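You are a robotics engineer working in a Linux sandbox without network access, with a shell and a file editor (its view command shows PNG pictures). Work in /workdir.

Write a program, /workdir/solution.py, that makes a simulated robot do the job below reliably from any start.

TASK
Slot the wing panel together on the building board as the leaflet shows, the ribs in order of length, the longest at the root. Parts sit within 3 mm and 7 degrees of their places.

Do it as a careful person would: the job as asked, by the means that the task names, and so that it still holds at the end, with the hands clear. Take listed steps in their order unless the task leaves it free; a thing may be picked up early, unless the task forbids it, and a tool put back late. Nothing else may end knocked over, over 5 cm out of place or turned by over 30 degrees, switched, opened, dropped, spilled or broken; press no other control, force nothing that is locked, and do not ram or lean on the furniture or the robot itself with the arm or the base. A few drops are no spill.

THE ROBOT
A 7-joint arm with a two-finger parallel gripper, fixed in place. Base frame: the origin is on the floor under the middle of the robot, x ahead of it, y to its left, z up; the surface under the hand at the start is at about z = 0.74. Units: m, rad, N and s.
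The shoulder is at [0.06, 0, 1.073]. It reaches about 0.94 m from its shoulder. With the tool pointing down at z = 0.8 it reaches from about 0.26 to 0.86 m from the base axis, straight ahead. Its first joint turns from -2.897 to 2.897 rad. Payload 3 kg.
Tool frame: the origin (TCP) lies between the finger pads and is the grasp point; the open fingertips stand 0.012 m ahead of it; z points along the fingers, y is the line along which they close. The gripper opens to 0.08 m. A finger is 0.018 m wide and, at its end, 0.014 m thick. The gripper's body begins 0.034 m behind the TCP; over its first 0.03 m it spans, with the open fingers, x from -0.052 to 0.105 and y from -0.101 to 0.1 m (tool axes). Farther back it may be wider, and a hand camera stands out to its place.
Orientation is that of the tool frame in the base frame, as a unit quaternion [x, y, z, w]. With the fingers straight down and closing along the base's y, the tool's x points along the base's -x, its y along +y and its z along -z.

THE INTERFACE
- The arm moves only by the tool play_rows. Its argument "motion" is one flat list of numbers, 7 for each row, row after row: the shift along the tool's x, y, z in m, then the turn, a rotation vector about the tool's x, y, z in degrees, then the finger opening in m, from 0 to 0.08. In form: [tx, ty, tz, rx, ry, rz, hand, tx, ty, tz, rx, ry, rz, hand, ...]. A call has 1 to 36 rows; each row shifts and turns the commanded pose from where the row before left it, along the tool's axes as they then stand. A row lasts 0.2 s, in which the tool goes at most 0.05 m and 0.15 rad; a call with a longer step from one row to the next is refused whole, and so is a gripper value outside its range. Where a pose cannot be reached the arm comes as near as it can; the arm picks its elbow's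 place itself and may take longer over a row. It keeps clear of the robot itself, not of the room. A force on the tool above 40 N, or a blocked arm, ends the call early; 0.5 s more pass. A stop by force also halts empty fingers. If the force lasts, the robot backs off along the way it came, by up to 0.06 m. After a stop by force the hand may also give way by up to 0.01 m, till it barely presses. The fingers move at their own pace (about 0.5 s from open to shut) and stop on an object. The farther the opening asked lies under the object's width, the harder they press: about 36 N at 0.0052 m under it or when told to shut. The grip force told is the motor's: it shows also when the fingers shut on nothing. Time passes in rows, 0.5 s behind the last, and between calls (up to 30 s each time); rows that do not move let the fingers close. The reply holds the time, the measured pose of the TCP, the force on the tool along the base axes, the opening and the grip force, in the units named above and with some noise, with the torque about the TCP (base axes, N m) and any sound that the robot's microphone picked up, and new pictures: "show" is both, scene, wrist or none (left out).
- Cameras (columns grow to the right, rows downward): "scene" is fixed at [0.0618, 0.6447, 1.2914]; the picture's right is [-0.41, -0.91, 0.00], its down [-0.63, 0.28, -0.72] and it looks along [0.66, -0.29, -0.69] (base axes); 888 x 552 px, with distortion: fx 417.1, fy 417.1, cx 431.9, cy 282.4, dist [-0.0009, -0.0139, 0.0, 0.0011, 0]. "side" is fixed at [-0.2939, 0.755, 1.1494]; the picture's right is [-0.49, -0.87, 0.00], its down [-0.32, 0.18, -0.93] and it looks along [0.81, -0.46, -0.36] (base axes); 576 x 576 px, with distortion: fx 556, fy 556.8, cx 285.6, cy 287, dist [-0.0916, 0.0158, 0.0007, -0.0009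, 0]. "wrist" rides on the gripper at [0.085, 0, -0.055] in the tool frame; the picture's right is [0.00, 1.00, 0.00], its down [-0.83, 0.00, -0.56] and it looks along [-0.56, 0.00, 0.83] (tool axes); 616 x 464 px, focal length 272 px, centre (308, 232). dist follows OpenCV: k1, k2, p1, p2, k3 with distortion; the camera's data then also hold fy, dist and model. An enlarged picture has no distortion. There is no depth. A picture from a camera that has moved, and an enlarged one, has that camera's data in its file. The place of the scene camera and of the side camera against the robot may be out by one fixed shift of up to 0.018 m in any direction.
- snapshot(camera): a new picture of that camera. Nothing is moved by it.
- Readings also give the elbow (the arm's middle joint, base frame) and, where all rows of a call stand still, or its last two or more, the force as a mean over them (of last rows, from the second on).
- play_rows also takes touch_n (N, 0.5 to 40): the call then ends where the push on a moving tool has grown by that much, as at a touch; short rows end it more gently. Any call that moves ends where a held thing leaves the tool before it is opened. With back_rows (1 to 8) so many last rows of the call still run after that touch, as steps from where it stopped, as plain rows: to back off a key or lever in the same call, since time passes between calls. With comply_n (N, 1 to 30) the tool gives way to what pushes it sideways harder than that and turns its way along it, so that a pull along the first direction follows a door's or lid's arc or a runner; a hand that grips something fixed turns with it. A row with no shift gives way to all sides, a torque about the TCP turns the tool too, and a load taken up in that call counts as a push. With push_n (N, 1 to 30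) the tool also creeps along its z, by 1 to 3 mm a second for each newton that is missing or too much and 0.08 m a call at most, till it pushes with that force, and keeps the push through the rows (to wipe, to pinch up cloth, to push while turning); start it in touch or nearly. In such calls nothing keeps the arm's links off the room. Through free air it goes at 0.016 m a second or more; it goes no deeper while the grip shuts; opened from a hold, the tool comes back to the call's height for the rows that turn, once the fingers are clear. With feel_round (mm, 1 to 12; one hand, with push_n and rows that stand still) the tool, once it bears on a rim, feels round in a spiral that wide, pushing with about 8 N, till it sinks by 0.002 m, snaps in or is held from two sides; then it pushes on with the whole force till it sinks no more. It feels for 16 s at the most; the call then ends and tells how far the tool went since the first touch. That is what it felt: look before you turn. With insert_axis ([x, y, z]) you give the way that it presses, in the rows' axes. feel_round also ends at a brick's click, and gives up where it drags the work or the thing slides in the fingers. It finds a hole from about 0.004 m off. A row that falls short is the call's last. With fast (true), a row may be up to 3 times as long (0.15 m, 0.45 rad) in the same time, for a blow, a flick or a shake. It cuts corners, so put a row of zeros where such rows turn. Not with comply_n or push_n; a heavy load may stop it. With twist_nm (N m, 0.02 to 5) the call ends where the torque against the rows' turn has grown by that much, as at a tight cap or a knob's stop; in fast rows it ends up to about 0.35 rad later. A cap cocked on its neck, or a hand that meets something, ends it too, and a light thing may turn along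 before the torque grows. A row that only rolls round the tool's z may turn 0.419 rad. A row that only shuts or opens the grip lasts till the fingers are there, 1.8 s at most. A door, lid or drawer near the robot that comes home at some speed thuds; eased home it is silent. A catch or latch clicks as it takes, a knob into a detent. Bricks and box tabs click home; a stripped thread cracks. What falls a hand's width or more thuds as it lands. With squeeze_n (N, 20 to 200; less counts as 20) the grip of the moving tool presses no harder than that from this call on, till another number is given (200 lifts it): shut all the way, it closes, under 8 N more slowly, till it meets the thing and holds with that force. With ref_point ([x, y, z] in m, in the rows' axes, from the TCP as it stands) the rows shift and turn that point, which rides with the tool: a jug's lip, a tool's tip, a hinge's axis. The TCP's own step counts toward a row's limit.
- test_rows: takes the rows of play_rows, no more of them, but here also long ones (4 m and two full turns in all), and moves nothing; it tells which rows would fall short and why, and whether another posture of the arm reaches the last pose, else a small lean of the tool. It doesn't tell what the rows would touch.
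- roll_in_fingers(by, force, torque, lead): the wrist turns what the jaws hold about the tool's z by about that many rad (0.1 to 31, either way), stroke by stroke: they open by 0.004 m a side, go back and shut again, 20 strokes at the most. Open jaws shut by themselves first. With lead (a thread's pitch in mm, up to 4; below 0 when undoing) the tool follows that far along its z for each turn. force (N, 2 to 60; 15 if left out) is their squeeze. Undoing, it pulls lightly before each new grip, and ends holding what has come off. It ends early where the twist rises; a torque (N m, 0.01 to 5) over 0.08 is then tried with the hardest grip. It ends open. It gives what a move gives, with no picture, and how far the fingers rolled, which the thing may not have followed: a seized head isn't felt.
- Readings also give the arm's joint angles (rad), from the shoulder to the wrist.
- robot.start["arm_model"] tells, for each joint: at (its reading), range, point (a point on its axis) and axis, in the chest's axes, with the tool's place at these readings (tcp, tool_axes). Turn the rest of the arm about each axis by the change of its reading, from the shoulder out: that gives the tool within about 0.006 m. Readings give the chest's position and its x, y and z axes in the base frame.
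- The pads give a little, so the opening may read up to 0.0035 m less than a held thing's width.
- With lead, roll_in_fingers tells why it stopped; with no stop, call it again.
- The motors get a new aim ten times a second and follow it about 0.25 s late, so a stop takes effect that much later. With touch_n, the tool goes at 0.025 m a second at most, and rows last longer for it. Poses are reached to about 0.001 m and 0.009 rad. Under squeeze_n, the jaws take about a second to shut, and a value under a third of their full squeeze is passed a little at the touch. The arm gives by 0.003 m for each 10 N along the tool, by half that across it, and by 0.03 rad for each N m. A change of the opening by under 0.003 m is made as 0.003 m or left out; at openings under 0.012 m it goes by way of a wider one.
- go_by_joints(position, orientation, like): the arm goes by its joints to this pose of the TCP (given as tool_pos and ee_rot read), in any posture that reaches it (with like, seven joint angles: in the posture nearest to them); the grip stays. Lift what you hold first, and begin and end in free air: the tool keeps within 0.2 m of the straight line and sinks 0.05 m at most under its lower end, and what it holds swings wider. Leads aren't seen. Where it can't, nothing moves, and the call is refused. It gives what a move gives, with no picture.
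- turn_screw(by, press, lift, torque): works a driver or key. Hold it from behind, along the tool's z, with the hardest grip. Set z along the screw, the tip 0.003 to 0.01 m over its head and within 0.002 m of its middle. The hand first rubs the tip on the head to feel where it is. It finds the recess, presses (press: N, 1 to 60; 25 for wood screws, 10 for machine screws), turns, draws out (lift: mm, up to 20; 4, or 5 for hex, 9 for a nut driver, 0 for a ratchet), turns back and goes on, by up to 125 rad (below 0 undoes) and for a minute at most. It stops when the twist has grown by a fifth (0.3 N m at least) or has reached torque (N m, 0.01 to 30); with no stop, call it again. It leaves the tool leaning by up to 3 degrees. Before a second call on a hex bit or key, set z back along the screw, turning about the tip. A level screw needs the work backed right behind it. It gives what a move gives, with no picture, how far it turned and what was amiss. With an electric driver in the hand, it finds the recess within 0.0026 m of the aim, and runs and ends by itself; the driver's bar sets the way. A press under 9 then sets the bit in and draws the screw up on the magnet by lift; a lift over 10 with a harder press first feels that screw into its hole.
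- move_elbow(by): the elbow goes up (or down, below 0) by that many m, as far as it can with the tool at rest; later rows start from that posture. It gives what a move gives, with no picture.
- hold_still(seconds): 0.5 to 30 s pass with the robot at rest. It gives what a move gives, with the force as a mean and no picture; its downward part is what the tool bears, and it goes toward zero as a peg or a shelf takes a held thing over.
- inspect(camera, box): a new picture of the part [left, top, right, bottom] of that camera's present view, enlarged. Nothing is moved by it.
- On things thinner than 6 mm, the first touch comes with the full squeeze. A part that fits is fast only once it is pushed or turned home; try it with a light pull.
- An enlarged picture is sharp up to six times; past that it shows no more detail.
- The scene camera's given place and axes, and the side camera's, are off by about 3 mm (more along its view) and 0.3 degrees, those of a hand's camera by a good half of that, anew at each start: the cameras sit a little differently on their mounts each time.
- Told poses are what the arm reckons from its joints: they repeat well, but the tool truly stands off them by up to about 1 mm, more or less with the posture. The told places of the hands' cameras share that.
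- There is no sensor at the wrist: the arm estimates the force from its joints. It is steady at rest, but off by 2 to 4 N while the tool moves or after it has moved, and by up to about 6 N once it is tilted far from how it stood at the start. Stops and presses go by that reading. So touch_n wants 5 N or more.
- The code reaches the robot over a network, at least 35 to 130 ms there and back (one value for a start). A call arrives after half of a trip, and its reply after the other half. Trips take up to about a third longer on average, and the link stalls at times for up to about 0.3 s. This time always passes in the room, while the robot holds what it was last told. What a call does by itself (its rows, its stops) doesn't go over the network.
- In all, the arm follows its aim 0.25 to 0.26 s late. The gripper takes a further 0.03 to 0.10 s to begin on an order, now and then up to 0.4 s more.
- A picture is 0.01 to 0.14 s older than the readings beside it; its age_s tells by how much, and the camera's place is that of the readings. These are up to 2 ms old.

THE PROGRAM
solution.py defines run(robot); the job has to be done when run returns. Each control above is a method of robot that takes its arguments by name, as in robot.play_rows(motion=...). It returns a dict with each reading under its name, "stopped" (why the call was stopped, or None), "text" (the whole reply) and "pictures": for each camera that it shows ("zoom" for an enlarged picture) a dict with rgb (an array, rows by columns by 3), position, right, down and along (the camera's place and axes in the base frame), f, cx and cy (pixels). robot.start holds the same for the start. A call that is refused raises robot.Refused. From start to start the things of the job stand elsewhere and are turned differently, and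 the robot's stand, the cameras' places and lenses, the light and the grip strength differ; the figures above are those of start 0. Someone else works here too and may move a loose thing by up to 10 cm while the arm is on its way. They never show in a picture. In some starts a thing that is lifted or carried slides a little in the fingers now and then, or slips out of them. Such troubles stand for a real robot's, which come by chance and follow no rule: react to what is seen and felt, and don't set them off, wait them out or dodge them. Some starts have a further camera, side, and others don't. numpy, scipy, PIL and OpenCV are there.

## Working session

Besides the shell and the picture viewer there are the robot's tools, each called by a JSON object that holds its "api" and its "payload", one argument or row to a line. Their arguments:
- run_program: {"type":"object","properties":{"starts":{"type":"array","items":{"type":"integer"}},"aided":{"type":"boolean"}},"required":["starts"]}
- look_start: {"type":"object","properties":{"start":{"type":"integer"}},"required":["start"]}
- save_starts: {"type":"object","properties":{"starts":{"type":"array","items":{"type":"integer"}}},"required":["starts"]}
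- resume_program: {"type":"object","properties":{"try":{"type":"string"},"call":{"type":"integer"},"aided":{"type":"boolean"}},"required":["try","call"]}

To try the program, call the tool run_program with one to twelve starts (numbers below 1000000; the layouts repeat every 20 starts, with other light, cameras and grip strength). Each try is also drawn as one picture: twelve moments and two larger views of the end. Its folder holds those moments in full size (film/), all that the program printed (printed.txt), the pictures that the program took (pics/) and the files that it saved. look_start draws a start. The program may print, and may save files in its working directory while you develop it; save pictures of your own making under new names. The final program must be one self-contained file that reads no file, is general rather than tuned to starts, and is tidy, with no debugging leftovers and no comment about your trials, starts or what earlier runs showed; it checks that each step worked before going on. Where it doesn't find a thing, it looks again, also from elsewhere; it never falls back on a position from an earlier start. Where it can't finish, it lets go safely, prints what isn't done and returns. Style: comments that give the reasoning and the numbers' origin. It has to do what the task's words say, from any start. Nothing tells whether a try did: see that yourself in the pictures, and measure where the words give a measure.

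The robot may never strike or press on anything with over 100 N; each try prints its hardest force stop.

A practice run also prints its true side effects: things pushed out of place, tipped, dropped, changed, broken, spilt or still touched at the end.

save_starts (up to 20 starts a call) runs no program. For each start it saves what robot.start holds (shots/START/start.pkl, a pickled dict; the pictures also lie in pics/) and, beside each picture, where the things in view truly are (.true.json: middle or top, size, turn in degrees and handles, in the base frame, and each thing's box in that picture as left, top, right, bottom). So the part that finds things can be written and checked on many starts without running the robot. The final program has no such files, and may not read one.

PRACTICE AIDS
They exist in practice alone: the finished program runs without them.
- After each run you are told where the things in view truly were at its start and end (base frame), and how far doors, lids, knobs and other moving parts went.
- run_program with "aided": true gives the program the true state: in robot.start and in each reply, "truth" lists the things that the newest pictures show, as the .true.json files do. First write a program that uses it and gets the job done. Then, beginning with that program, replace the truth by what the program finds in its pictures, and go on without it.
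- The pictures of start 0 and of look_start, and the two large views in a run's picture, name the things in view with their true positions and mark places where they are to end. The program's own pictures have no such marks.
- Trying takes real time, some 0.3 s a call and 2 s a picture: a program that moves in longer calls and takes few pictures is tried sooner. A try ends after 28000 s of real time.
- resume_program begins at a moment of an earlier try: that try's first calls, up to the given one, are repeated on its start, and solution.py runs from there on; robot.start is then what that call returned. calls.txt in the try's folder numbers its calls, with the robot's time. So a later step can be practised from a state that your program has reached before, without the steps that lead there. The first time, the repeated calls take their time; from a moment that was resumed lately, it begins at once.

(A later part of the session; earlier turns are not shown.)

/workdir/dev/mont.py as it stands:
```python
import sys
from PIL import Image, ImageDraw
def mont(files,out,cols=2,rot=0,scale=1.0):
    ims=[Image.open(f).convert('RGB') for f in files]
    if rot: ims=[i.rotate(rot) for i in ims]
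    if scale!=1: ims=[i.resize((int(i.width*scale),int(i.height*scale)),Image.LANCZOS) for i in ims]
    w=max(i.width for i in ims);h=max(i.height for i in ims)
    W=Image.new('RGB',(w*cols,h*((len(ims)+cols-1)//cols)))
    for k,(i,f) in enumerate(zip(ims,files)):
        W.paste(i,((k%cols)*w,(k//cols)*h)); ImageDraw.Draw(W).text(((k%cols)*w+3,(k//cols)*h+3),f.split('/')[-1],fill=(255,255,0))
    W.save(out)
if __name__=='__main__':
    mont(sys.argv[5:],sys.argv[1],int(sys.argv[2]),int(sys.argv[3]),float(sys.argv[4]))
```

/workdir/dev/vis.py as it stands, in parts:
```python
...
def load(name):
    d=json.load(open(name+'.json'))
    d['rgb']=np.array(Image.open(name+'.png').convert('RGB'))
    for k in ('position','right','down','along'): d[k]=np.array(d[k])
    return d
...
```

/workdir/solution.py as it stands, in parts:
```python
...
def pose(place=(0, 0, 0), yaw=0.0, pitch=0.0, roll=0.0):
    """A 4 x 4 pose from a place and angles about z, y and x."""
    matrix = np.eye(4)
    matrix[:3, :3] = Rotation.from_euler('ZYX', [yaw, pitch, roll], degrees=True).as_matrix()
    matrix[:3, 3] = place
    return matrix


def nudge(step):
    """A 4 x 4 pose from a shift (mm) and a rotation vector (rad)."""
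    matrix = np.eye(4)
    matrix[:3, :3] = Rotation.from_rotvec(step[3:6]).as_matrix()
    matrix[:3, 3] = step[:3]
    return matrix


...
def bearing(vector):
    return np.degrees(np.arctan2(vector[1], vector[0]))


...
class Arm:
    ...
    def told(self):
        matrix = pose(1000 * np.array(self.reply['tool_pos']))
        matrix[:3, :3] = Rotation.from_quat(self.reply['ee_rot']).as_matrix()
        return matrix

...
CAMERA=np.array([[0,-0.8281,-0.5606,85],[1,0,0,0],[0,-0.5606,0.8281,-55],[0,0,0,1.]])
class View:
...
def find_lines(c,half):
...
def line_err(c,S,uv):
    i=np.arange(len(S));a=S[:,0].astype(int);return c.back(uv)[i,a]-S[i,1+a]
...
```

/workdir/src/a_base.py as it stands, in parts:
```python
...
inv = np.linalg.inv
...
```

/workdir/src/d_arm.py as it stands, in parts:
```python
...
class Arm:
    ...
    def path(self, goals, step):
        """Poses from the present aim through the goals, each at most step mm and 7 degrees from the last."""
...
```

```bash
cd /workdir; for s in 19 14; do grep -v '^STOP' runs/009_start$s/log.txt | grep -E '^(cal|te|main|low|rib|servo|le|carbon| \[)' | cut -c1-210; done; grep -A12 -m1 "sank" runs/009_start19/log.txt | cut -c1-250 | head -16; ls runs/009_start14/pics | sed -n '7,10p;$p'; python3 -c "
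import json
d=json.load(open('runs/009_start14/log.json'));print(len(d['log']))"
```

```text
cal [ 0.8  -1.48 -2.29  3.16 -1.58  1.62  1.53  1.27  0.12  0.13] [243, 179, 191, 191, 177, 150, 145, 240] [[-0.09 -0.14 -0.05  0.3   0.07 -0.05]
 [ 0.31  0.07 -0.13  0.07  0.1  -0.47]
 [-0.02 -0.01 -0.27 -0.24 -0.12 -0.16]
 [ 0.14 -0.08  0.15  0.13  0.08  0.24]
 [-0.33  0.02  0.4   0.02 -0.23  0.14]
 [ 0.13  0.01 -0.1  -0.15  0.16  0.24]
 [-0.01  0.06  0.1  -0.04 -0.35  0.22]
 [-0.12  0.03 -0.02 -0.02  0.23 -0.17]]
te [0.3 0.0 9.2 t0 g14.7] [0.0 -0.0 8.9 t0 g14.7] [-0.3 -0.1  5.4][0. 2. 0.] again[-0.5 -0.7  3.6][-0. -2.  2.] felt[ 0.2 -2.2  0.2][-0.3 -0.1 8.7 t0 g14.7] END [-0.2 96.9  4. ] 172 0 [ 0.8  0.4  0.1  1.9 -0.1 
main [0.1 0.1 7.8 t2 g2.5] [0.1 0.3 7.8 t1 g2.5] [-0.3 -0.7  4. ][-1.  1.  0.] again[-0.4 -0.8  3.9][-1.  1.  1.] felt[-0.6 -2.   0.5][0.4 0.2 8.5 t1 g2.5] END [-0.2 -2.1  9. ] 180 0 [ 0.7 -0.1  0.3  2.6  0.   
low [-0.6 -0.6 7.4 t0 g2.4] [-0.4 -0.0 7.3 t0 g2.4] [ 0.2 -0.5  5.7][ 0.  2. -1.] again[ 0.  -0.6  5.2][-3. -2.  1.] felt[ 1.2 -1.9 -1. ][-0.5 0.2 7.0 t1 g2.4] END [ 0.5 33.9  7. ] 180 0 [ 0.2  0.3  0.8  2.1 -0
rib0 [-15.9 0.5 9.3 t0 g2.2] [-15.5 0.3 9.1 t0 g2.2] [-0.2  0.6  7.1][2. 3. 1.] again[ 0.1 -0.2  5.6][ 1.  3. -0.] felt[ 0.  -0.  -1.3][-15.3 -0.1 8.6 t0 g2.2] END [-150.1   33.3   13. ] 90 0 [ 1.1  0.5  0.2  1
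rib1 [-12.0 0.1 9.3 t0 g2.2] [-12.4 0.2 8.7 t0 g2.2] [ 0.3 -0.1  6.1][ 1.  2. -0.] again[ 0.2 -0.4  3.9][ 1.  1. -0.] felt[ 0.2 -2.2 -0.8][-12.6 0.1 9.1 t0 g2.2] END [-99.9  28.3  13. ] 90 0 [ 1.   0.4  0.3  2.
rib2 [-9.1 -0.1 9.6 t0 g2.2] [-9.3 -0.3 8.4 t0 g2.2] [-0.1  1.   8.2][0. 3. 1.] again[-0.4  0.5  8.1][-0.  2.  1.] felt[ 0.3 -2.4 -0.5][-9.2 -0.0 9.5 t0 g2.2] END [-49.7  24.8  13. ] 90 0 [ 1.   0.4  0.1  2.1 -
rib3 [-5.6 -0.2 9.4 t1 g2.2] [-5.8 -0.4 9.5 t0 g2.2] [0.4 1.5 8.1][ 2.  3. -0.] again[-0.1  0.2  7.9][1. 2. 1.] felt[ 0.2 -2.6 -0.8][-5.7 -0.2 9.2 t0 g2.2] END [ 0.5 21.2 13. ] 90 0 [ 0.4  0.2  0.4  2.4 -0.1  0
rib4 [-2.7 -0.1 8.8 t0 g2.2] [-2.9 -0.2 8.9 t0 g2.2] [-0.2  0.5  8.3][2. 1. 2.] again[-0.1  0.8  8.3][0. 1. 2.] felt[-0.6 -1.5 -0.3][-2.5 0.1 9.7 t0 g2.2] END [49.3 19.1 13. ] 90 0 [ 0.4  0.2  0.3  2.4 -0.1  0.
rib5 [1.6 0.1 9.9 t0 g2.2] [1.5 -0.4 9.5 t0 g2.2] [ 0.1 -0.5 -0.1][-1.  0.  2.][1.3 -0.2 9.9 t0 g2.2] END [100.2  16.3  13. ] 90 0 [ 0.7  0.2  0.1  2.3 -0.1  0.6  1.5]
rib6 [4.4 -0.2 9.5 t0 g2.2] [3.7 -0.3 9.6 t0 g2.2] [-0.5  0.6  8.1][ 1. -0.  1.] again[-0.4 -0.5  7.7][ 1.  0. -1.] felt[-0.9 -3.2 -0.9][3.9 0.2 8.9 t0 g2.2] END [149.   11.3  13. ] 91 0 [ 0.5  0.2  0.3  2.3 -0
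servo skipped [-72. 197.   5.] 242 104 -37
servo skipped [ 50. 204.   5.] 153 113 -48
le [-25.6 -0.3 7.6 t0 g9.0] [-25.7 0.5 6.7 t0 g9.0] [-0.3  1.1 13.6][1. 1. 0.] again[ 0.  -0.1  0.2][0. 2. 4.][-25.2 0.4 7.2 t0 g9.0] END [ -0.2 -37.5   9. ] 180 0 [ 0.3  0.   0.7  2.4 -0.   0.7 -3. ]
carbon [-24.8 -0.6 7.4 t1 g4.8] [-25.0 0.3 7.2 t2 g4.8] [ 0.3 -0.1 -0.6][-1.  1. -1.][-25.5 0.5 7.5 t2 g4.8] END [-0.2 -0.7 24. ] 180 0 [ 0.3  0.2  0.6  2.3 -0.1  0.8 -2.9]
cal [-0.52 -0.54 -1.72  1.1  -0.26  2.57  2.82  0.63  0.6  -0.36] [266, 179, 263, 190, 175, 260, 157, 266] [[-0.04 -0.05 -0.14  0.19  0.19  0.4 ]
 [ 0.43 -0.04 -0.1   0.14  0.05 -0.18]
 [ 0.01 -0.01  0.15  0.21 -0.44 -0.78]
 [ 0.21 -0.19  0.16  0.19  0.2   0.15]
 [-0.17 -0.09  0.18 -0.04 -0.02  0.36]
 [-0.07  0.3  -0.58 -0.26 -0.17 -0.07]
 [-0.21 -0.    0.08 -0.09 -0.49  0.05]
 [-0.01  0.14 -0.03 -0.34  0.81 -0.05]]
te [-0.2 -0.0 8.7 t0 g14.7] [-0.7 0.3 8.6 t0 g14.7] [-0.3  0.1  3.7][-1. -1.  0.] again[-0.5 -0.7 -0. ][-5. -2.  2.][-0.3 -0.0 8.5 t0 g14.7] END [-0.8 98.2  4. ] 172 0 [ 0.7  0.4  0.3  1.8 -0.2  0.9  0.4]
main LOST 98.2 [-1.  0. 36.] [(array([-366.,   93.,    7.]), 90, 0)]
low LOST 122.2 [ 0. 36. 34.] [(array([-341.,   99.,    5.]), 90, 0)]
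rib0 [-15.6 0.5 10.4 t0 g2.3] [-15.8 -0.5 10.1 t0 g2.3] [ 0.2  0.1 -0.2][-1. -2.  4.][-15.7 0.1 9.8 t0 g2.3] END [-150.    33.8   13. ] 90 0 [ 1.1  0.8  0.2  1.3 -0.2  1.   1.5]
rib1 [-13.3 0.4 9.4 t0 g2.3] [-12.5 0.4 8.6 t0 g2.3] [-0.5  0.7 -0.5][1. 0. 2.][-12.3 -0.0 9.5 t0 g2.3] END [-101.2   31.7   13. ] 90 0 [ 0.5  0.5  0.6  1.9 -0.4  0.8 -1. ]
rib2 [-9.8 0.4 10.0 t1 g2.3] [-10.0 0.5 9.6 t0 g2.3] [0.  0.6 3.3][-0. -1.  2.] again[-0.3  0.6  3. ][-1. -1.  9.] felt[-1.5 -4.2 -0.5][-10.0 -0.1 8.9 t0 g2.3] END [-51.7  23.3  13. ] 91 0 [ 1.   0.6  0.2  1.6 
rib3 [-4.7 -0.4 10.1 t1 g2.3] [-4.8 0.0 10.0 t0 g2.3] [-0.5  0.2  3.6][-1. -1.  4.] again[0.5 0.2 3.2][-0.  1. 10.] felt[-2.3 -0.9 -0.9][-4.6 0.6 9.6 t1 g2.3] END [-1.5 22.6 13. ] 91 0 [ 0.9  0.6  0.2  1.7 -0.1
rib4 [-2.0 -0.0 9.8 t0 g2.3] [-1.5 0.9 9.6 t0 g2.3] [-0.6  0.7 -0.2][-0. -0.  3.][-1.0 -0.1 9.8 t0 g2.3] END [49.4 19.8 13. ] 90 0 [ 0.3  0.5  0.5  2.  -0.3  0.8 -1.3]
rib5 [1.1 0.4 9.7 t0 g2.3] [2.0 0.0 8.5 t0 g2.3] [-0.2 -0.6 -0.4][-1. -1.  0.][1.2 0.3 9.6 t0 g2.3] END [99.6 16.2 13. ] 90 0 [ 0.2  0.5  0.5  2.  -0.3  0.8 -1.4]
rib6 [4.7 0.3 10.2 t1 g2.3] [4.5 -0.0 9.9 t0 g2.3] [-0.2  0.5 -0. ][-1. -2.  1.][4.4 -0.0 10.0 t0 g2.3] END [149.8  14.1  13. ] 90 0 [ 0.8  0.4  0.1  1.9 -0.   0.8  1.5]
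servo skipped [134. 214.   5.] 91 6 1
servo [0.3 -0.0 10.1 t0 g12.0] [1.1 0.0 10.1 t0 g12.0] [ 0.1  0.6 -0.2][-1. -0.  3.][0.2 0.2 9.8 t0 g12.0] END [74.9 18.4 15. ] 0 0 [ 0.8  0.5  0.2  1.9 -0.1  0.8  1.5]
le [-25.2 0.3 6.3 t0 g9.0] [-25.0 0.3 5.7 t0 g9.0] [-0.8  0.5 11. ][-2. -2.  1.] again[-0.8  0.7  7.6][-4.  2.  3.] felt[-1.7  1.2 -1.5][-24.9 -0.4 4.8 t0 g9.0] END [ -1.5 -35.4   9. ] 180 0 [ 0.1  0.5  1.   2.
carbon [-25.3 0.3 8.0 t0 g4.7] [-25.4 0.4 7.3 t0 g4.7] [-0.2  0.3  2.2][-2. -1.  2.] again[-0.5  0.2  2.1][-0. -2.  7.] felt[ 1.4 -2.3 -0.3][-26.0 0.3 6.9 t1 g4.7] END [ 0.6 -2.2 24. ] 180 0 [ 0.2  0.6  0.9  1.
STOP 87.8 stopped in row 3: it sank and bears again, or is held from two sides; the commanded pose is now the measured one
clock: 87.8
tool_pos: [0.4151, 0.4636, 0.7643]
ee_rot: [0.894, -0.447, -0.002, -0.008]
force: [0.4, 2.6, -0.5]
mean force: [0.83, 1.2, 8.23]
torque: [-0.24, -0.04, -0.14]
grip_width: 0.0147
gripper_force: 42.7
joint angles: [0.904, 0.627, 0.012, 2.066, -0.002, 0.433, -1.299]
elbow: [0.2148, 0.1991, 1.28]
joints allow a turn about the tool's z of: [4.014, -2.967]
the tool went since the first touch: [-0.0006, -0.0017, -0.0023]
002_wrist.json
002_wrist.png
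005_wrist.json
005_wrist.png
360_zoom.png
122
```

```bash
cd /workdir; cat > dev/data.py <<'E'
import json,glob,sys,numpy as np
from PIL import Image
def load(run):
    d=json.load(open(run+'/log.json'))
    files=[f for f in sorted(glob.glob(run+'/pics/*.png')) if not f.split('/')[-1].startswith('000_')]
    for e,f in zip(d['log'],files): e['file']=f
    d['board']=np.array(d['board']);d['he']=np.array(d['he']);return d
def picture(e):
    t=np.array(e['told'])
    return dict(rgb=np.array(Image.open(e['file']).convert('RGB')),position=t[:3,3]/1000,right=t[:3,0],down=t[:3,1],along=t[:3,2],f=e['f'],cx=e['c'][0]+.5,cy=e['c'][1]+.5)
RUNS=sorted(glob.glob('/workdir/runs/009_*'),key=lambda r:int(r.split('start')[1]))
E
python3 - <<'E'
import sys,re;sys.path.insert(0,'/workdir/dev')
from data import *
np.set_printoptions(precision=1,suppress=True,linewidth=200)
CAM=np.array([[0,-0.8281,-0.5606,85],[1,0,0,0],[0,-0.5606,0.8281,-55],[0,0,0,1.]])
for r in RUNS:
    d=load(r);B=np.linalg.inv(d['board']);T=d['log'][-1]['truth']+d['log'][-2]['truth']
    def at(n): return np.array([(B@np.r_[1000*np.array(t['centre']),1])[:2] for t in T if t['name']==n])
    rb=at('wing rib');rb=rb[np.argsort(rb[:,0])];k=np.round((rb[:,0]+150)/50)
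    e=rb-np.c_[-150+50*k,34.35-3.515*k]
    S={}
    for x in d['log']:
        if x['tag'].endswith('_seat'): S[x['tag'][:-5]]=(B@np.array(x['tool']))[:3,3]
    t=d['log'][0];c=np.linalg.inv(np.array(t['tool']))@np.array(t['told'])
    print(r[-7:],'ribs true-in-my-frame',e.mean(0),'main',at('main spar')[:1],'z0 %.1f'%d['board'][2,3],'toldcam',c[:3,3],'truecam',(c@d['he'])[:3,3])
E
```

```text
_start6 ribs true-in-my-frame [1.  1.2] main [[1.2 0.7]] z0 752.0 toldcam [ 86.2   1.2 -56.7] truecam [ 86.2   0.2 -53.7]
_start9 ribs true-in-my-frame [-0.6 -0.1] main [[-1.1  0.1]] z0 752.3 toldcam [ 86.1  -1.4 -56.9] truecam [ 83.6   0.2 -57.3]
start10 ribs true-in-my-frame [ 0.1 -0.4] main [[ 0.3 -0.9]] z0 751.7 toldcam [ 83.9   0.9 -57.1] truecam [ 87.6  -1.5 -57.7]
start11 ribs true-in-my-frame [-1.9 -0. ] main [[-2.2 -0.1]] z0 752.1 toldcam [ 84.8  -1.5 -57.3] truecam [ 85.8  -0.4 -57.6]
start13 ribs true-in-my-frame [0.9 0.3] main [[ 1.2 -0.2]] z0 751.7 toldcam [ 85.    1.3 -56.3] truecam [ 87.2   0.  -59.1]
start14 ribs true-in-my-frame [ 0.8 -1.7] main [[-366.4   93.1]] z0 752.1 toldcam [ 84.3  -1.5 -56.9] truecam [ 85.7  -2.  -58.1]
start15 ribs true-in-my-frame [-1.5 -0.4] main [[-1.5 -0.5]] z0 752.0 toldcam [ 84.1  -1.1 -56.9] truecam [ 85.3  -0.9 -57.4]
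start16 ribs true-in-my-frame [-0.1  1.5] main [[-0.2  2.4]] z0 752.1 toldcam [ 86.9  -0.3 -57.2] truecam [ 88.5  -1.5 -57. ]
start17 ribs true-in-my-frame [1.4 0.7] main [[1.3 0.4]] z0 751.9 toldcam [ 85.9   1.7 -57. ] truecam [ 83.7   1.4 -55. ]
start18 ribs true-in-my-frame [2.5 0.6] main [[2.3 0.8]] z0 751.5 toldcam [ 84.3   1.6 -57. ] truecam [ 83.1   0.5 -55.2]
start19 ribs true-in-my-frame [-0.5 -1. ] main [[-0.9 -1.4]] z0 751.6 toldcam [ 83.6  -0.7 -56.8] truecam [ 86.2   0.1 -57.9]
start20 ribs true-in-my-frame [-0.  -0.8] main [[-0.1 -0.7]] z0 751.6 toldcam [ 83.6   0.5 -57.1] truecam [ 83.5  -0.4 -57.2]
```

```bash
cd /workdir; python3 - <<'E'
import sys;sys.path.insert(0,'/workdir/dev')
from data import *
from mont import mont
def f(s,tag,i=0): return [e['file'] for e in load(f'runs/009_start{s}')['log'] if e['tag']==tag][i]
mont([f(14,'main_above'),f(14,'main_grip'),f(15,'low_grip'),f(10,'carbon_above'),f(10,'carbon_grip'),f(13,'servo_grip',1)],'/tmp/m.png',3,180,0.8)
for s,tag,i in ((14,'main_grip',0),(14,'low_grip',0),(10,'carbon_grip',0),(13,'servo_grip',1),(15,'low_grip',0)):
    d=load(f'runs/009_start{s}');e=[e for e in d['log'] if e['tag']==tag][i];print(s,tag,e['grip'],np.round((np.linalg.inv(d['board'])@np.array(e['tool']))[:3,3],1),e['q'])
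E
```

```text
14 main_grip 0.0 [-334.2   81.8  125.3] [1.299, 1.318, 0.349, 0.461, -0.346, 1.389, 0.126]
14 low_grip 0.0 [-320.1   91.6  109.7] [1.29, 1.306, 0.269, 0.513, -0.265, 1.339, 0.258]
10 carbon_grip 0.0 [-188.9   73.4  193.3] [2.857, -1.141, -1.597, 2.044, -1.196, 1.353, -0.955]
13 servo_grip 12.1 [-144.3  183.9   14.5] [1.244, 0.75, -0.187, 1.827, 0.227, 0.586, -0.932]
15 low_grip 0.0 [-342.5   98.3   23.1] [1.171, 0.85, 0.204, 1.607, -0.234, 0.707, 0.702]
```

View /tmp/m.png

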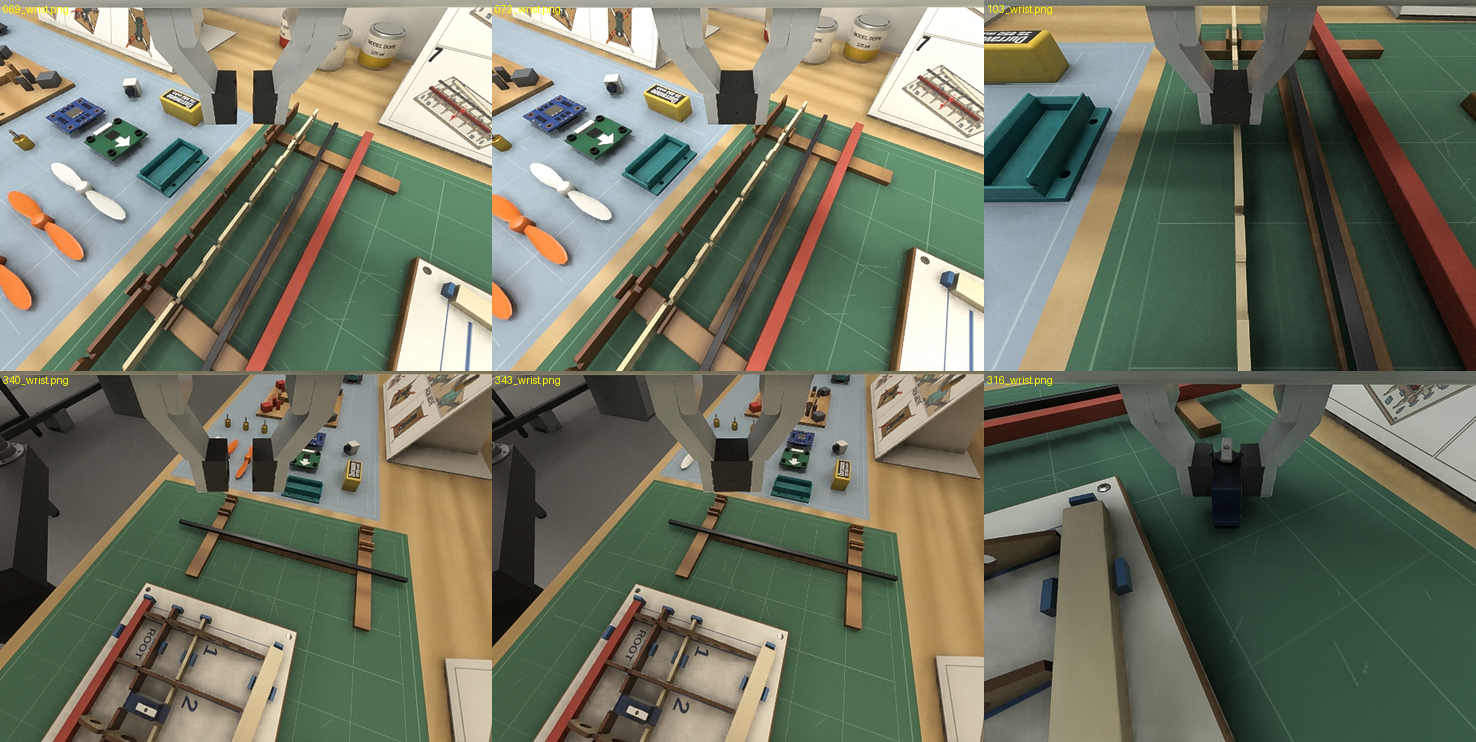

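```bash
cd /workdir; python3 - <<'E'
import sys,re;sys.path.insert(0,'/workdir/dev')
from data import *
from scipy.spatial.transform import Rotation as R
np.set_printoptions(precision=2,suppress=True,linewidth=200)
CAM=np.array([[0,-0.8281,-0.5606,85],[1,0,0,0],[0,-0.5606,0.8281,-55],[0,0,0,1.]])
for r in (RUNS[9],RUNS[10]):
    d=load(r)
    for t in d['log'][:10]:
        T=np.array(t['tool']);c=np.linalg.inv(T)@np.array(t['told'])
        print(t['tag'],c[:3,3],R.from_matrix(c[:3,:3]@CAM[:3,:3].T).as_rotvec()*1000,'| base',T[:3,:3]@(c[:3,3]-[85,0,-55]),R.from_matrix(np.array(t['told'])[:3,:3]@(T@CAM)[:3,:3].T).as_rotvec()*1000)
    print()
E
```

```text
cal [ 84.31   1.55 -56.97] [ 0.74 -3.86  2.21] | base [-0.6   1.58  1.97] [ 2.19 -3.25 -2.23]
cal [ 84.36   1.35 -57.12] [-1.64 -1.23  0.11] | base [-0.5   1.41  2.12] [ 2.03  0.28 -0.1 ]
cal [ 86.43   1.09 -57.39] [-1.12 -0.42  0.58] | base [-0.25  1.79  2.38] [ 0.49 -1.09 -0.57]
cal [ 84.35   1.31 -57.31] [ 0.03 -3.38  0.13] | base [-0.45  1.38  2.32] [ 2.36 -2.42 -0.14]
cal [ 84.4    1.55 -56.94] [-1.03 -3.14  0.92] | base [-0.67  1.52  1.94] [ 2.94 -1.5  -0.91]
cal [ 83.69  -0.87 -57.03] [ 0.2  -2.86  0.08] | base [-0.31  1.55  2.02] [ 2.16  1.88 -0.08]
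cal [ 84.02   1.6  -57.35] [-0.28 -1.47  0.52] | base [-0.44  1.82  2.35] [ 1.24 -0.84 -0.53]
cal [ 85.23   1.4  -57.26] [-0.48 -3.59  1.65] | base [-0.38  1.59  2.11] [ 2.29 -2.79 -1.69]
S_strips [ 85.61   1.56 -57.17] [-0.31 -1.67 -0.26] | base [-0.24  1.66  2.17] [-0.08 -1.69  0.26]
S_strips [ 83.74  -0.83 -57.28] [ 1.31 -1.95  1.82] | base [-0.3   1.47  2.29] [ 2.3   0.46 -1.82]

cal [ 83.65  -0.73 -56.79] [ 0.56 -2.58 -0.95] | base [1.48 0.44 1.79] [ 1.43 -2.22  0.95]
cal [ 83.94  -0.34 -56.81] [-0.33 -2.09  0.37] | base [0.99 0.51 1.81] [ 1.71 -1.25 -0.37]
cal [ 84.37   1.38 -56.66] [-0.55 -3.26 -0.17] | base [1.42 0.52 1.66] [-1.91 -2.7   0.16]
cal [ 83.61  -0.47 -56.66] [ 0.98 -1.4   0.49] | base [1.33 0.65 1.65] [ 0.3  -1.68 -0.49]
cal [ 83.9   -0.27 -56.55] [ 0.61 -2.69  0.11] | base [0.97 0.59 1.54] [ 1.47 -2.33 -0.11]
cal [ 85.65  -1.15 -56.47] [ 1.26 -1.65  0.6 ] | base [1.27 0.35 1.47] [ 2.07  0.27 -0.59]
cal [ 83.8   -0.89 -56.71] [ 0.77 -1.81 -0.24] | base [1.48 0.22 1.71] [ 0.74 -1.83  0.24]
cal [ 84.93  -0.64 -57.01] [-0.54 -4.11 -1.68] | base [1.16 0.27 1.74] [ 3.81 -1.99  1.24]
S_strips [ 85.45  -1.15 -56.46] [ 1.38 -1.29 -1.91] | base [1.14 0.49 1.46] [ 1.89 -0.08  1.91]
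S_strips [ 84.04   0.46 -56.76] [-0.5  -3.07 -1.52] | base [0.99 0.4  1.76] [ 0.3  -3.09  1.52]
```

```bash
cd /workdir; python3 - <<'E'
import sys,re;sys.path.insert(0,'/workdir/dev')
from data import *
from scipy.spatial.transform import Rotation as R
np.set_printoptions(precision=2,suppress=True,linewidth=200)
CAM=np.array([[0,-0.8281,-0.5606,85],[1,0,0,0],[0,-0.5606,0.8281,-55],[0,0,0,1.]])
for r in RUNS:
    d=load(r);A=[];P=[];Q=[]
    for t in d['log']:
        T=np.array(t['tool']);c=np.linalg.inv(T)@np.array(t['told'])
        A.append(np.c_[np.eye(3),T[:3,:3].T]);P.append(c[:3,3]-[85,0,-55]);Q.append(R.from_matrix(c[:3,:3]@CAM[:3,:3].T).as_rotvec()*1000)
    A=np.vstack(A);P=np.concatenate(P);Q=np.concatenate(Q)
    A=np.delete(A,2,1)
    x=np.linalg.lstsq(A,P,rcond=None)[0];y=np.linalg.lstsq(A,Q,rcond=None)[0]
    print(r[-7:],'pos tool',x[:2],'base',x[2:],'rms %.2f'%np.std(A@x-P),'rot tool',y[:2],'base',y[2:],'rms %.2f'%np.std(A@y-Q))
E
cat > /tmp/cal2.py <<'E'
import sys;sys.path.insert(0,'/workdir/dev');sys.path.insert(0,'/workdir')
from data import *
from solution import *
np.set_printoptions(precision=2,suppress=True,linewidth=200)
E1=[]
for r in RUNS:
    d=load(r);V=[View(picture(e)) for e in d['log'][:8]];n=8;B=d['board']
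    for v,e in zip(V,d['log']):
        v.told[:3,3]=np.array(e['tool'])[:3,3]+v.told[:3,:3]@CAMERA[:3,:3].T@CAMERA[:3,3]
    def place(x):
        b=inv(B@nudge(x[6:12]));he=nudge(x[:6])
        for i,v in enumerate(V): v.at=b@v.told@he@nudge(x[12+6*i:18+6*i])
    x=np.zeros(12+6*n);sig=np.r_[2,2,3,.005,.005,.005,100,100,3,.003,.003,1,np.tile([.2,.2,.2,.0005,.0005,.0005],n)]
    for half in (6,3):
        place(x);M=[find_lines(v,half) for v in V]
        def res(x):
            place(x);return np.concatenate([line_err(v,*m)/0.5 for v,m in zip(V,M)]+[x/sig])
        x=least_squares(res,x,loss='soft_l1',x_scale=np.minimum(sig,1)).x
    B2=B@nudge(x[6:12]);Bi=inv(B2);T=d['log'][-1]['truth']+d['log'][-2]['truth']
    rb=np.array([(Bi@np.r_[1000*np.array(t['centre']),1])[:2] for t in T if t['name']=='wing rib']);k=np.round((rb[:,0]+150)/50)
    e=(rb-np.c_[-150+50*k,34.35-3.515*k]).mean(0);E1.append(e)
    print(r[-7:],'err',e,'he',x[:6]*[1,1,1,1e3,1e3,1e3],'z %.1f'%B2[2,3],'tilt',x[9:11]*1e3,'view rms',np.std(x[12:].reshape(-1,6),0)*[1,1,1,1e3,1e3,1e3])
print(np.mean(E1,0),np.std(E1,0))
E
python3 /tmp/cal2.py
```

```text
_start6 pos tool [0.05 0.03] base [-1.39  0.13  1.77] rms 0.17 rot tool [-0.14 -2.13] base [ 1.34 -1.83 -0.16] rms 0.84
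_start9 pos tool [ 0.5  -0.02] base [ 0.68 -1.64  1.9 ] rms 0.18 rot tool [ 0.03 -2.04] base [ 0.74 -0.54 -0.98] rms 0.84
start10 pos tool [ 0.05 -0.03] base [0.29 1.48 1.89] rms 0.18 rot tool [-0.08 -2.08] base [-0.5  -0.66  0.87] rms 0.90
start11 pos tool [ 0.06 -0.01] base [ 1.35 -0.84  2.02] rms 0.17 rot tool [ 0.01 -2.22] base [ 0.28 -0.62  0.8 ] rms 0.78
start13 pos tool [0.08 0.  ] base [-0.59  1.    1.45] rms 0.18 rot tool [ 0.06 -2.05] base [0.71 1.09 0.58] rms 0.82
start14 pos tool [0.03 0.01] base [ 1.34 -0.53  1.8 ] rms 0.18 rot tool [ 0.07 -1.99] base [-0.65 -1.22  0.29] rms 0.79
start15 pos tool [ 0.06 -0.01] base [1.42 0.04 1.79] rms 0.19 rot tool [-0.09 -2.06] base [ 0.44 -1.37  0.48] rms 0.85
start16 pos tool [0.07 0.03] base [-0.96 -1.44  2.15] rms 0.16 rot tool [ 0.  -2.2] base [-0.69  0.73 -0.06] rms 0.79
start17 pos tool [ 0.05 -0.01] base [-1.61  0.31  2.  ] rms 0.18 rot tool [ 0.04 -2.01] base [-1.35 -0.73 -1.73] rms 0.83
start18 pos tool [0.06 0.02] base [-0.42  1.6   2.04] rms 0.19 rot tool [ 0.06 -2.  ] base [ 0.82 -0.04 -0.93] rms 0.86
start19 pos tool [ 0.04 -0.04] base [1.28 0.49 1.72] rms 0.17 rot tool [ 0.14 -1.93] base [ 0.2  -0.66  0.93] rms 0.80
start20 pos tool [ 0.1  -0.02] base [0.93 1.48 2.14] rms 0.18 rot tool [-0.1  -2.18] base [-0.24  0.88  0.27] rms 0.85
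_start6 err [-0.25  0.5 ] he [-0.93 -1.64  2.16  2.17 -2.75  1.32] z 750.1 tilt [ 2.85 -2.19] view rms [0.24 0.13 0.2  0.16 0.15 0.07]
_start9 err [ 0.93 -0.77] he [ 1.72  2.12  0.31 -3.31 -0.7  -1.13] z 750.8 tilt [ 1.35 -1.4 ] view rms [0.24 0.06 0.09 0.06 0.14 0.13]
start10 err [-0.84  0.76] he [-2.27 -2.81 -2.47 -1.09 -2.12  3.73] z 749.6 tilt [ 1.38 -1.55] view rms [0.23 0.11 0.21 0.1  0.17 0.12]
start11 err [-0.46  0.35] he [ 1.15 -0.36 -1.06  1.87  0.53  1.71] z 750.2 tilt [ 0.92 -1.21] view rms [0.14 0.06 0.16 0.08 0.15 0.07]
start13 err [-0.24  0.7 ] he [-1.05 -0.2  -3.52  0.5  -3.6  -2.52] z 750.2 tilt [-0.76  0.16] view rms [0.25 0.08 0.18 0.38 0.22 0.14]
start14 err [ 2.17 -1.2 ] he [-0.48 -0.36 -1.92  0.84 -0.63  2.5 ] z 750.4 tilt [ 0.57 -0.77] view rms [0.17 0.08 0.15 0.11 0.17 0.15]
start15 err [-0.75  0.72] he [ 0.56 -0.82 -0.95 -2.12 -1.34  1.28] z 749.9 tilt [ 1.47 -2.75] view rms [0.37 0.07 0.15 0.13 0.31 0.16]
start16 err [ 0.25 -0.31] he [-1.14 -0.98 -1.04  1.54  1.17 -4.06] z 750.2 tilt [-0.9   0.58] view rms [0.29 0.09 0.15 0.16 0.34 0.13]
start17 err [-0.19 -0.31] he [-0.38  0.82  2.68 -0.64 -1.48 -2.41] z 750.1 tilt [ 0.95 -1.96] view rms [0.13 0.12 0.11 0.16 0.23 0.21]
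start18 err [1.03 1.51] he [-0.87  0.38  1.54  0.97 -2.37  0.4 ] z 749.8 tilt [-0.69 -0.81] view rms [0.37 0.07 0.16 0.1  0.17 0.15]
start19 err [0.19 0.33] he [ 1.06 -1.54 -2.33  2.47 -2.17  1.49] z 749.8 tilt [ 1.34 -0.74] view rms [0.2  0.02 0.2  0.12 0.15 0.1 ]
start20 err [-0.5   0.86] he [-0.93  0.5  -0.33 -1.32 -1.12  0.89] z 749.8 tilt [-0.64 -0.4 ] view rms [0.17 0.05 0.11 0.06 0.14 0.17]
[0.11 0.26] [0.84 0.73]
```

```bash
cd /workdir; cat > /tmp/cal2.py <<'E'
import sys;sys.path.insert(0,'/workdir/dev');sys.path.insert(0,'/workdir')
from data import *
from solution import *
np.set_printoptions(precision=2,suppress=True,linewidth=200)
E1=[];mode=sys.argv[1];CAMERA[:3,:3]=Rotation.from_rotvec([0,-0.00207,0]).as_matrix()@CAMERA[:3,:3]
for r in RUNS:
    d=load(r);V=[View(picture(e)) for e in d['log'][:8]];n=8;B=d['board']
    TP=[np.array(e['tool']) for e in d['log'][:8]]
    rb0=np.mean([Rotation.from_matrix(t[:3,:3]@CAMERA[:3,:3]@v.told[:3,:3].T).as_rotvec() for t,v in zip(TP,V)],0)*(mode!='zero')
    def place(x):
        b=inv(B@pose(x[6:9],np.degrees(x[9])));he=nudge(x[:6]);Rb=Rotation.from_rotvec(rb0+x[10:13]).as_matrix()
        for i,v in enumerate(V):
            T=np.eye(4);T[:3,:3]=Rb@v.told[:3,:3];T[:3,3]=TP[i][:3,3]+T[:3,:3]@CAMERA[:3,:3].T@CAMERA[:3,3]
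            v.at=b@T@he@nudge(x[13+6*i:19+6*i])
    sb={'zero':.0015,'free':.001,'fix':.0002}[mode]
    x=np.zeros(13+6*n);sig=np.r_[2,2,3,.005,.005,.005,100,100,3,1,sb,sb,sb,np.tile([.2,.2,.2,.0005,.0005,.0005],n)]
    for half in (6,3):
        place(x);M=[find_lines(v,half) for v in V]
        def res(x):
            place(x);return np.concatenate([line_err(v,*m)/0.5 for v,m in zip(V,M)]+[x/sig])
        x=least_squares(res,x,loss='soft_l1',x_scale=np.minimum(sig,1)).x
    B2=B@pose(x[6:9],np.degrees(x[9]));Bi=inv(B2);T=[t for e in d['log'][:14] for t in e['truth'] if t['name']=='wing rib' and abs(t['size'][0]-.138)>.002]
    T={t['size'][0]:t for t in T}.values()
    rb=np.array([(Bi@np.r_[1000*np.array(t['centre']),1])[:2] for t in T]);e=rb.mean(0);E1.append(e)
    if len(sys.argv)>2: print(r[-7:],len(rb),'err',e,'yaw %.2f'%bearing(B2[:3,0]),'he',x[:6]*[1,1,1,1e3,1e3,1e3],'z %.1f'%B2[2,3],'rb',x[10:13]*1e3,'view',np.std(x[13:].reshape(-1,6),0)*[1,1,1,1e3,1e3,1e3])
print(mode,np.mean(E1,0),np.std(E1,0))
E
python3 /tmp/cal2.py zero & python3 /tmp/cal2.py fix; wait; python3 /tmp/cal2.py free v
```

```text
fix [305.    90.76] [0.48 0.54]
zero [305.02  90.8 ] [0.48 0.53]
_start6 6 err [305.51  90.45] yaw -44.94 he [-1.01 -1.94  2.25  1.43 -2.37  0.5 ] z 750.3 rb [ 0.72  1.67 -0.4 ] view [0.19 0.1  0.12 0.09 0.13 0.16]
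_start9 6 err [305.07  90.69] yaw -45.00 he [ 1.74  1.86  0.34 -3.78 -0.97 -0.46] z 750.9 rb [-0.21  0.47 -0.59] view [0.18 0.08 0.11 0.08 0.2  0.12]
start10 6 err [304.76  90.92] yaw -45.03 he [-2.38 -3.01 -2.39 -1.29 -1.42  2.42] z 749.6 rb [-0.82  1.13 -0.06] view [0.19 0.12 0.2  0.06 0.19 0.17]
start11 6 err [304.89  90.18] yaw -44.97 he [ 1.06 -0.54 -1.02  1.75  1.28  0.62] z 750.3 rb [-0.07  0.04 -0.31] view [0.13 0.09 0.16 0.1  0.17 0.11]
start13 6 err [304.95  90.69] yaw -45.02 he [-1.23 -0.4  -3.46  0.65 -2.6  -2.55] z 750.2 rb [ 0.52 -0.22 -0.5 ] view [0.26 0.06 0.15 0.15 0.2  0.12]
start14 6 err [304.95  90.7 ] yaw -45.02 he [-0.47 -0.55 -1.84  0.79 -0.6   1.78] z 750.4 rb [-0.36  0.2  -0.67] view [0.14 0.09 0.14 0.12 0.17 0.15]
start15 6 err [303.83  92.19] yaw -45.17 he [ 0.49 -0.99 -0.9  -2.22 -0.49 -0.64] z 749.9 rb [ 0.44  1.29 -1.04] view [0.36 0.05 0.13 0.08 0.33 0.17]
start16 6 err [305.82  90.88] yaw -44.94 he [-1.19 -1.2  -0.92  1.53  1.3  -3.34] z 750.2 rb [-0.84 -0.84  0.13] view [0.28 0.08 0.14 0.09 0.28 0.1 ]
start17 6 err [304.96  90.24] yaw -45.06 he [-0.11  0.62  2.68 -0.77 -2.94 -1.62] z 750.2 rb [-0.22  0.88 -0.06] view [0.06 0.13 0.13 0.09 0.12 0.32]
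start18 6 err [305.53  91.12] yaw -44.96 he [-0.9   0.13  1.6   0.7  -2.28  0.92] z 749.8 rb [ 1.04 -0.17 -0.27] view [0.34 0.08 0.15 0.1  0.18 0.11]
start19 6 err [305.01  90.38] yaw -45.00 he [ 0.89 -1.81 -2.25  2.08 -1.36  1.32] z 749.9 rb [-1.05  0.24 -0.41] view [0.18 0.05 0.15 0.08 0.16 0.14]
start20 6 err [304.9   91.04] yaw -45.06 he [-1.07  0.33 -0.24 -1.18 -0.41  0.7 ] z 749.8 rb [-0.17 -0.   -0.29] view [0.17 0.03 0.12 0.03 0.14 0.17]
free [305.02  90.79] [0.47 0.51]
```

```bash
cd /workdir; python3 - <<'E'
import sys,re;sys.path.insert(0,'/workdir/dev')
from data import *
np.set_printoptions(precision=2,suppress=True,linewidth=200)
d=load('runs/009_start15');B=np.linalg.inv(d['board'])
from scipy.spatial.transform import Rotation as R
for e in d['log']:
    if e['tag'] in('servo_loose','rib6_done','le_loose'):
        T=B@np.array(e['tool']);print(e['tag'],T[:3,3],R.from_matrix(T[:3,:3]@np.diag([-1,1,-1])).as_euler('ZYX',degrees=True),e['q'])
for r in RUNS:
    for l in open(r+'/log.txt'):
        m=re.match(r'(\w+) \[(\S+) (\S+) (\S+) t(\d+) g\S+\] \[(\S+) (\S+) (\S+) t(\d+) ',l)
        if m:
            v=np.array(m.groups()[1:],float)
            m2=re.search(r'\[(\S+) (\S+) (\S+) t(\d+) g\S+\] END',l);w=np.array(m2.groups(),float)
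            if np.abs(v[:3]-v[4:7]).max()>1.8 or abs(v[3]-v[7])>1 or np.abs(w[:3]-v[4:7]).max()>1.8: print(r[-7:],m.group(1),v,w)
E
grep -n -B3 -A3 " 426.9" runs/009_start15/calls.txt
```

```text
rib6_done [ 85.47  28.95 145.23] [2.86 0.08 0.21] [0.895, 0.178, -0.223, 2.353, 0.073, 0.613, 1.353]
rib6_done [215.16  25.09 144.23] [-179.86   -0.02    0.26] [0.408, 0.243, 0.019, 2.253, -0.009, 0.651, -1.92]
servo_loose [ 12.59 213.5  146.13] [-170.    0.    0.] [0.695, 0.642, 0.129, 1.6, -0.099, 0.906, -1.667]
servo_loose [-74.68 169.41 145.73] [37.14 -0.1   0.24] [1.229, 0.557, -0.326, 1.778, 0.229, 0.84, 0.935]
servo_loose [326.98  -5.56 144.93] [-10.78   0.09  -0.31] [0.878, 0.374, -0.663, 2.159, 0.347, 0.719, 0.956]
servo_loose [435.52 -31.83 142.03] [152.36   1.93  -2.99] [0.23, 0.394, -0.185, 2.049, 0.082, 0.648, -1.876]
le_loose [-227.18   90.33  201.93] [-179.25   -0.66    0.52] [0.955, 0.372, 0.264, 1.895, -0.103, 0.892, -1.101]
le_loose [-332.5   147.79  194.63] [36.56  0.    0.  ] [1.393, 0.675, -0.122, 1.408, 0.086, 1.063, 1.407]
start10 le [-24.8   0.1   6.3   0.  -25.2  -0.1   9.4   1. ] [-25.8  -0.1   8.2   0. ]
start13 te [ 0.3  0.1  9.6  0.   0.5  0.3 11.8  0. ] [ 0.8  0.1 11.2  0. ]
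start13 rib1 [-13.    0.5   8.6   1.  -17.8   0.5  12.4  11. ] [-17.8   0.3  10.6   0. ]
start15 te [ 0.3  1.   9.6  0.  -2.3 -0.5  8.7  0. ] [-1.1 -0.3  8.7  0. ]
start15 main [-0.1  1.6  6.9  0.  -2.1 -0.6  7.7  0. ] [-1.5 -1.3  6.9  1. ]
start15 le [-25.1   1.7   6.7   0.  -26.7  -0.8   6.3   0. ] [-26.7  -0.8   6.5   0. ]
start15 carbon [-24.9   1.4   7.7   0.  -27.3   0.1   7.2   0. ] [-27.3  -0.5   7.4   0. ]
start17 carbon [-24.6  -1.3   7.5   2.  -25.4   1.5   7.6   2. ] [-25.1   0.8   7.6   2. ]
start18 low [ 0.5 -0.2  7.5  0.   1.7 -1.  11.2  0. ] [ 2.5 -0.8  9.8  1. ]
243-243 418.2 s inspect
244-244 421.2 s play_rows
245-245 421.2 s inspect
246:246 426.9 s play_rows
247:247 426.9 s inspect
248-248 431.1 s play_rows
249-249 431.1 s inspect
250-250 436.1 s play_rows
```

```bash
cd /workdir; ls runs/009_start15/film; python3 dev/mont.py /tmp/m.png 2 0 0.8 shots/15/pics/000_scene.png shots/15/pics/000_side.png runs/009_start15/pics/247_zoom.png $(ls runs/009_start15/film/* | sed -n 10p)
```

```text
00_0s.png
01_25s.png
02_51s.png
03_79s.png
04_106s.png
05_142s.png
06_168s.png
07_216s.png
08_273s.png
09_343s.png
10_411s.png
11_514s.pngTraceback (most recent call last):
  File "/workdir/dev/mont.py", line 13, in <module>
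    mont(sys.argv[5:],sys.argv[1],int(sys.argv[2]),int(sys.argv[3]),float(sys.argv[4]))
    ~~~~^^^^^^^^^^^^^^^^^^^^^^^^^^^^^^^^^^^^^^^^^^^^^^^^^^^^^^^^^^^^^^^^^^^^^^^^^^^^^^^
  File "/workdir/dev/mont.py", line 4, in mont
    ims=[Image.open(f).convert('RGB') for f in files]
         ~~~~~~~~~~^^^
    fp = builtins.open(filename, "rb")
FileNotFoundError: [Errno 2] No such file or directory: 'runs/009_start15/pics/247_zoom.png'
```

View /tmp/m.png

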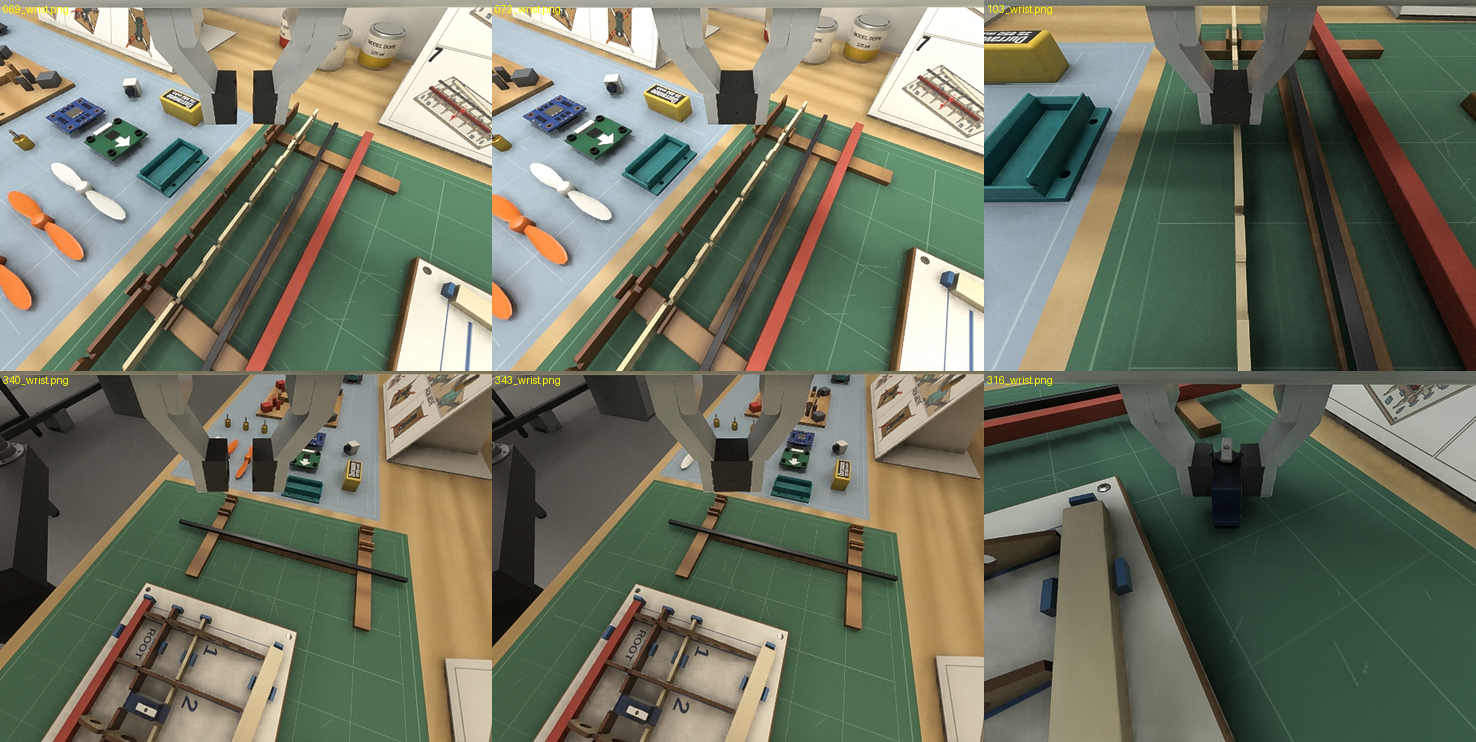

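```bash
cd /workdir; python3 dev/mont.py /tmp/m2.png 2 0 0.7 shots/15/pics/000_scene.png shots/15/pics/000_side.png shots/14/pics/000_scene.png runs/009_start15/film/10_411s.png
```

```text
(no output)
```

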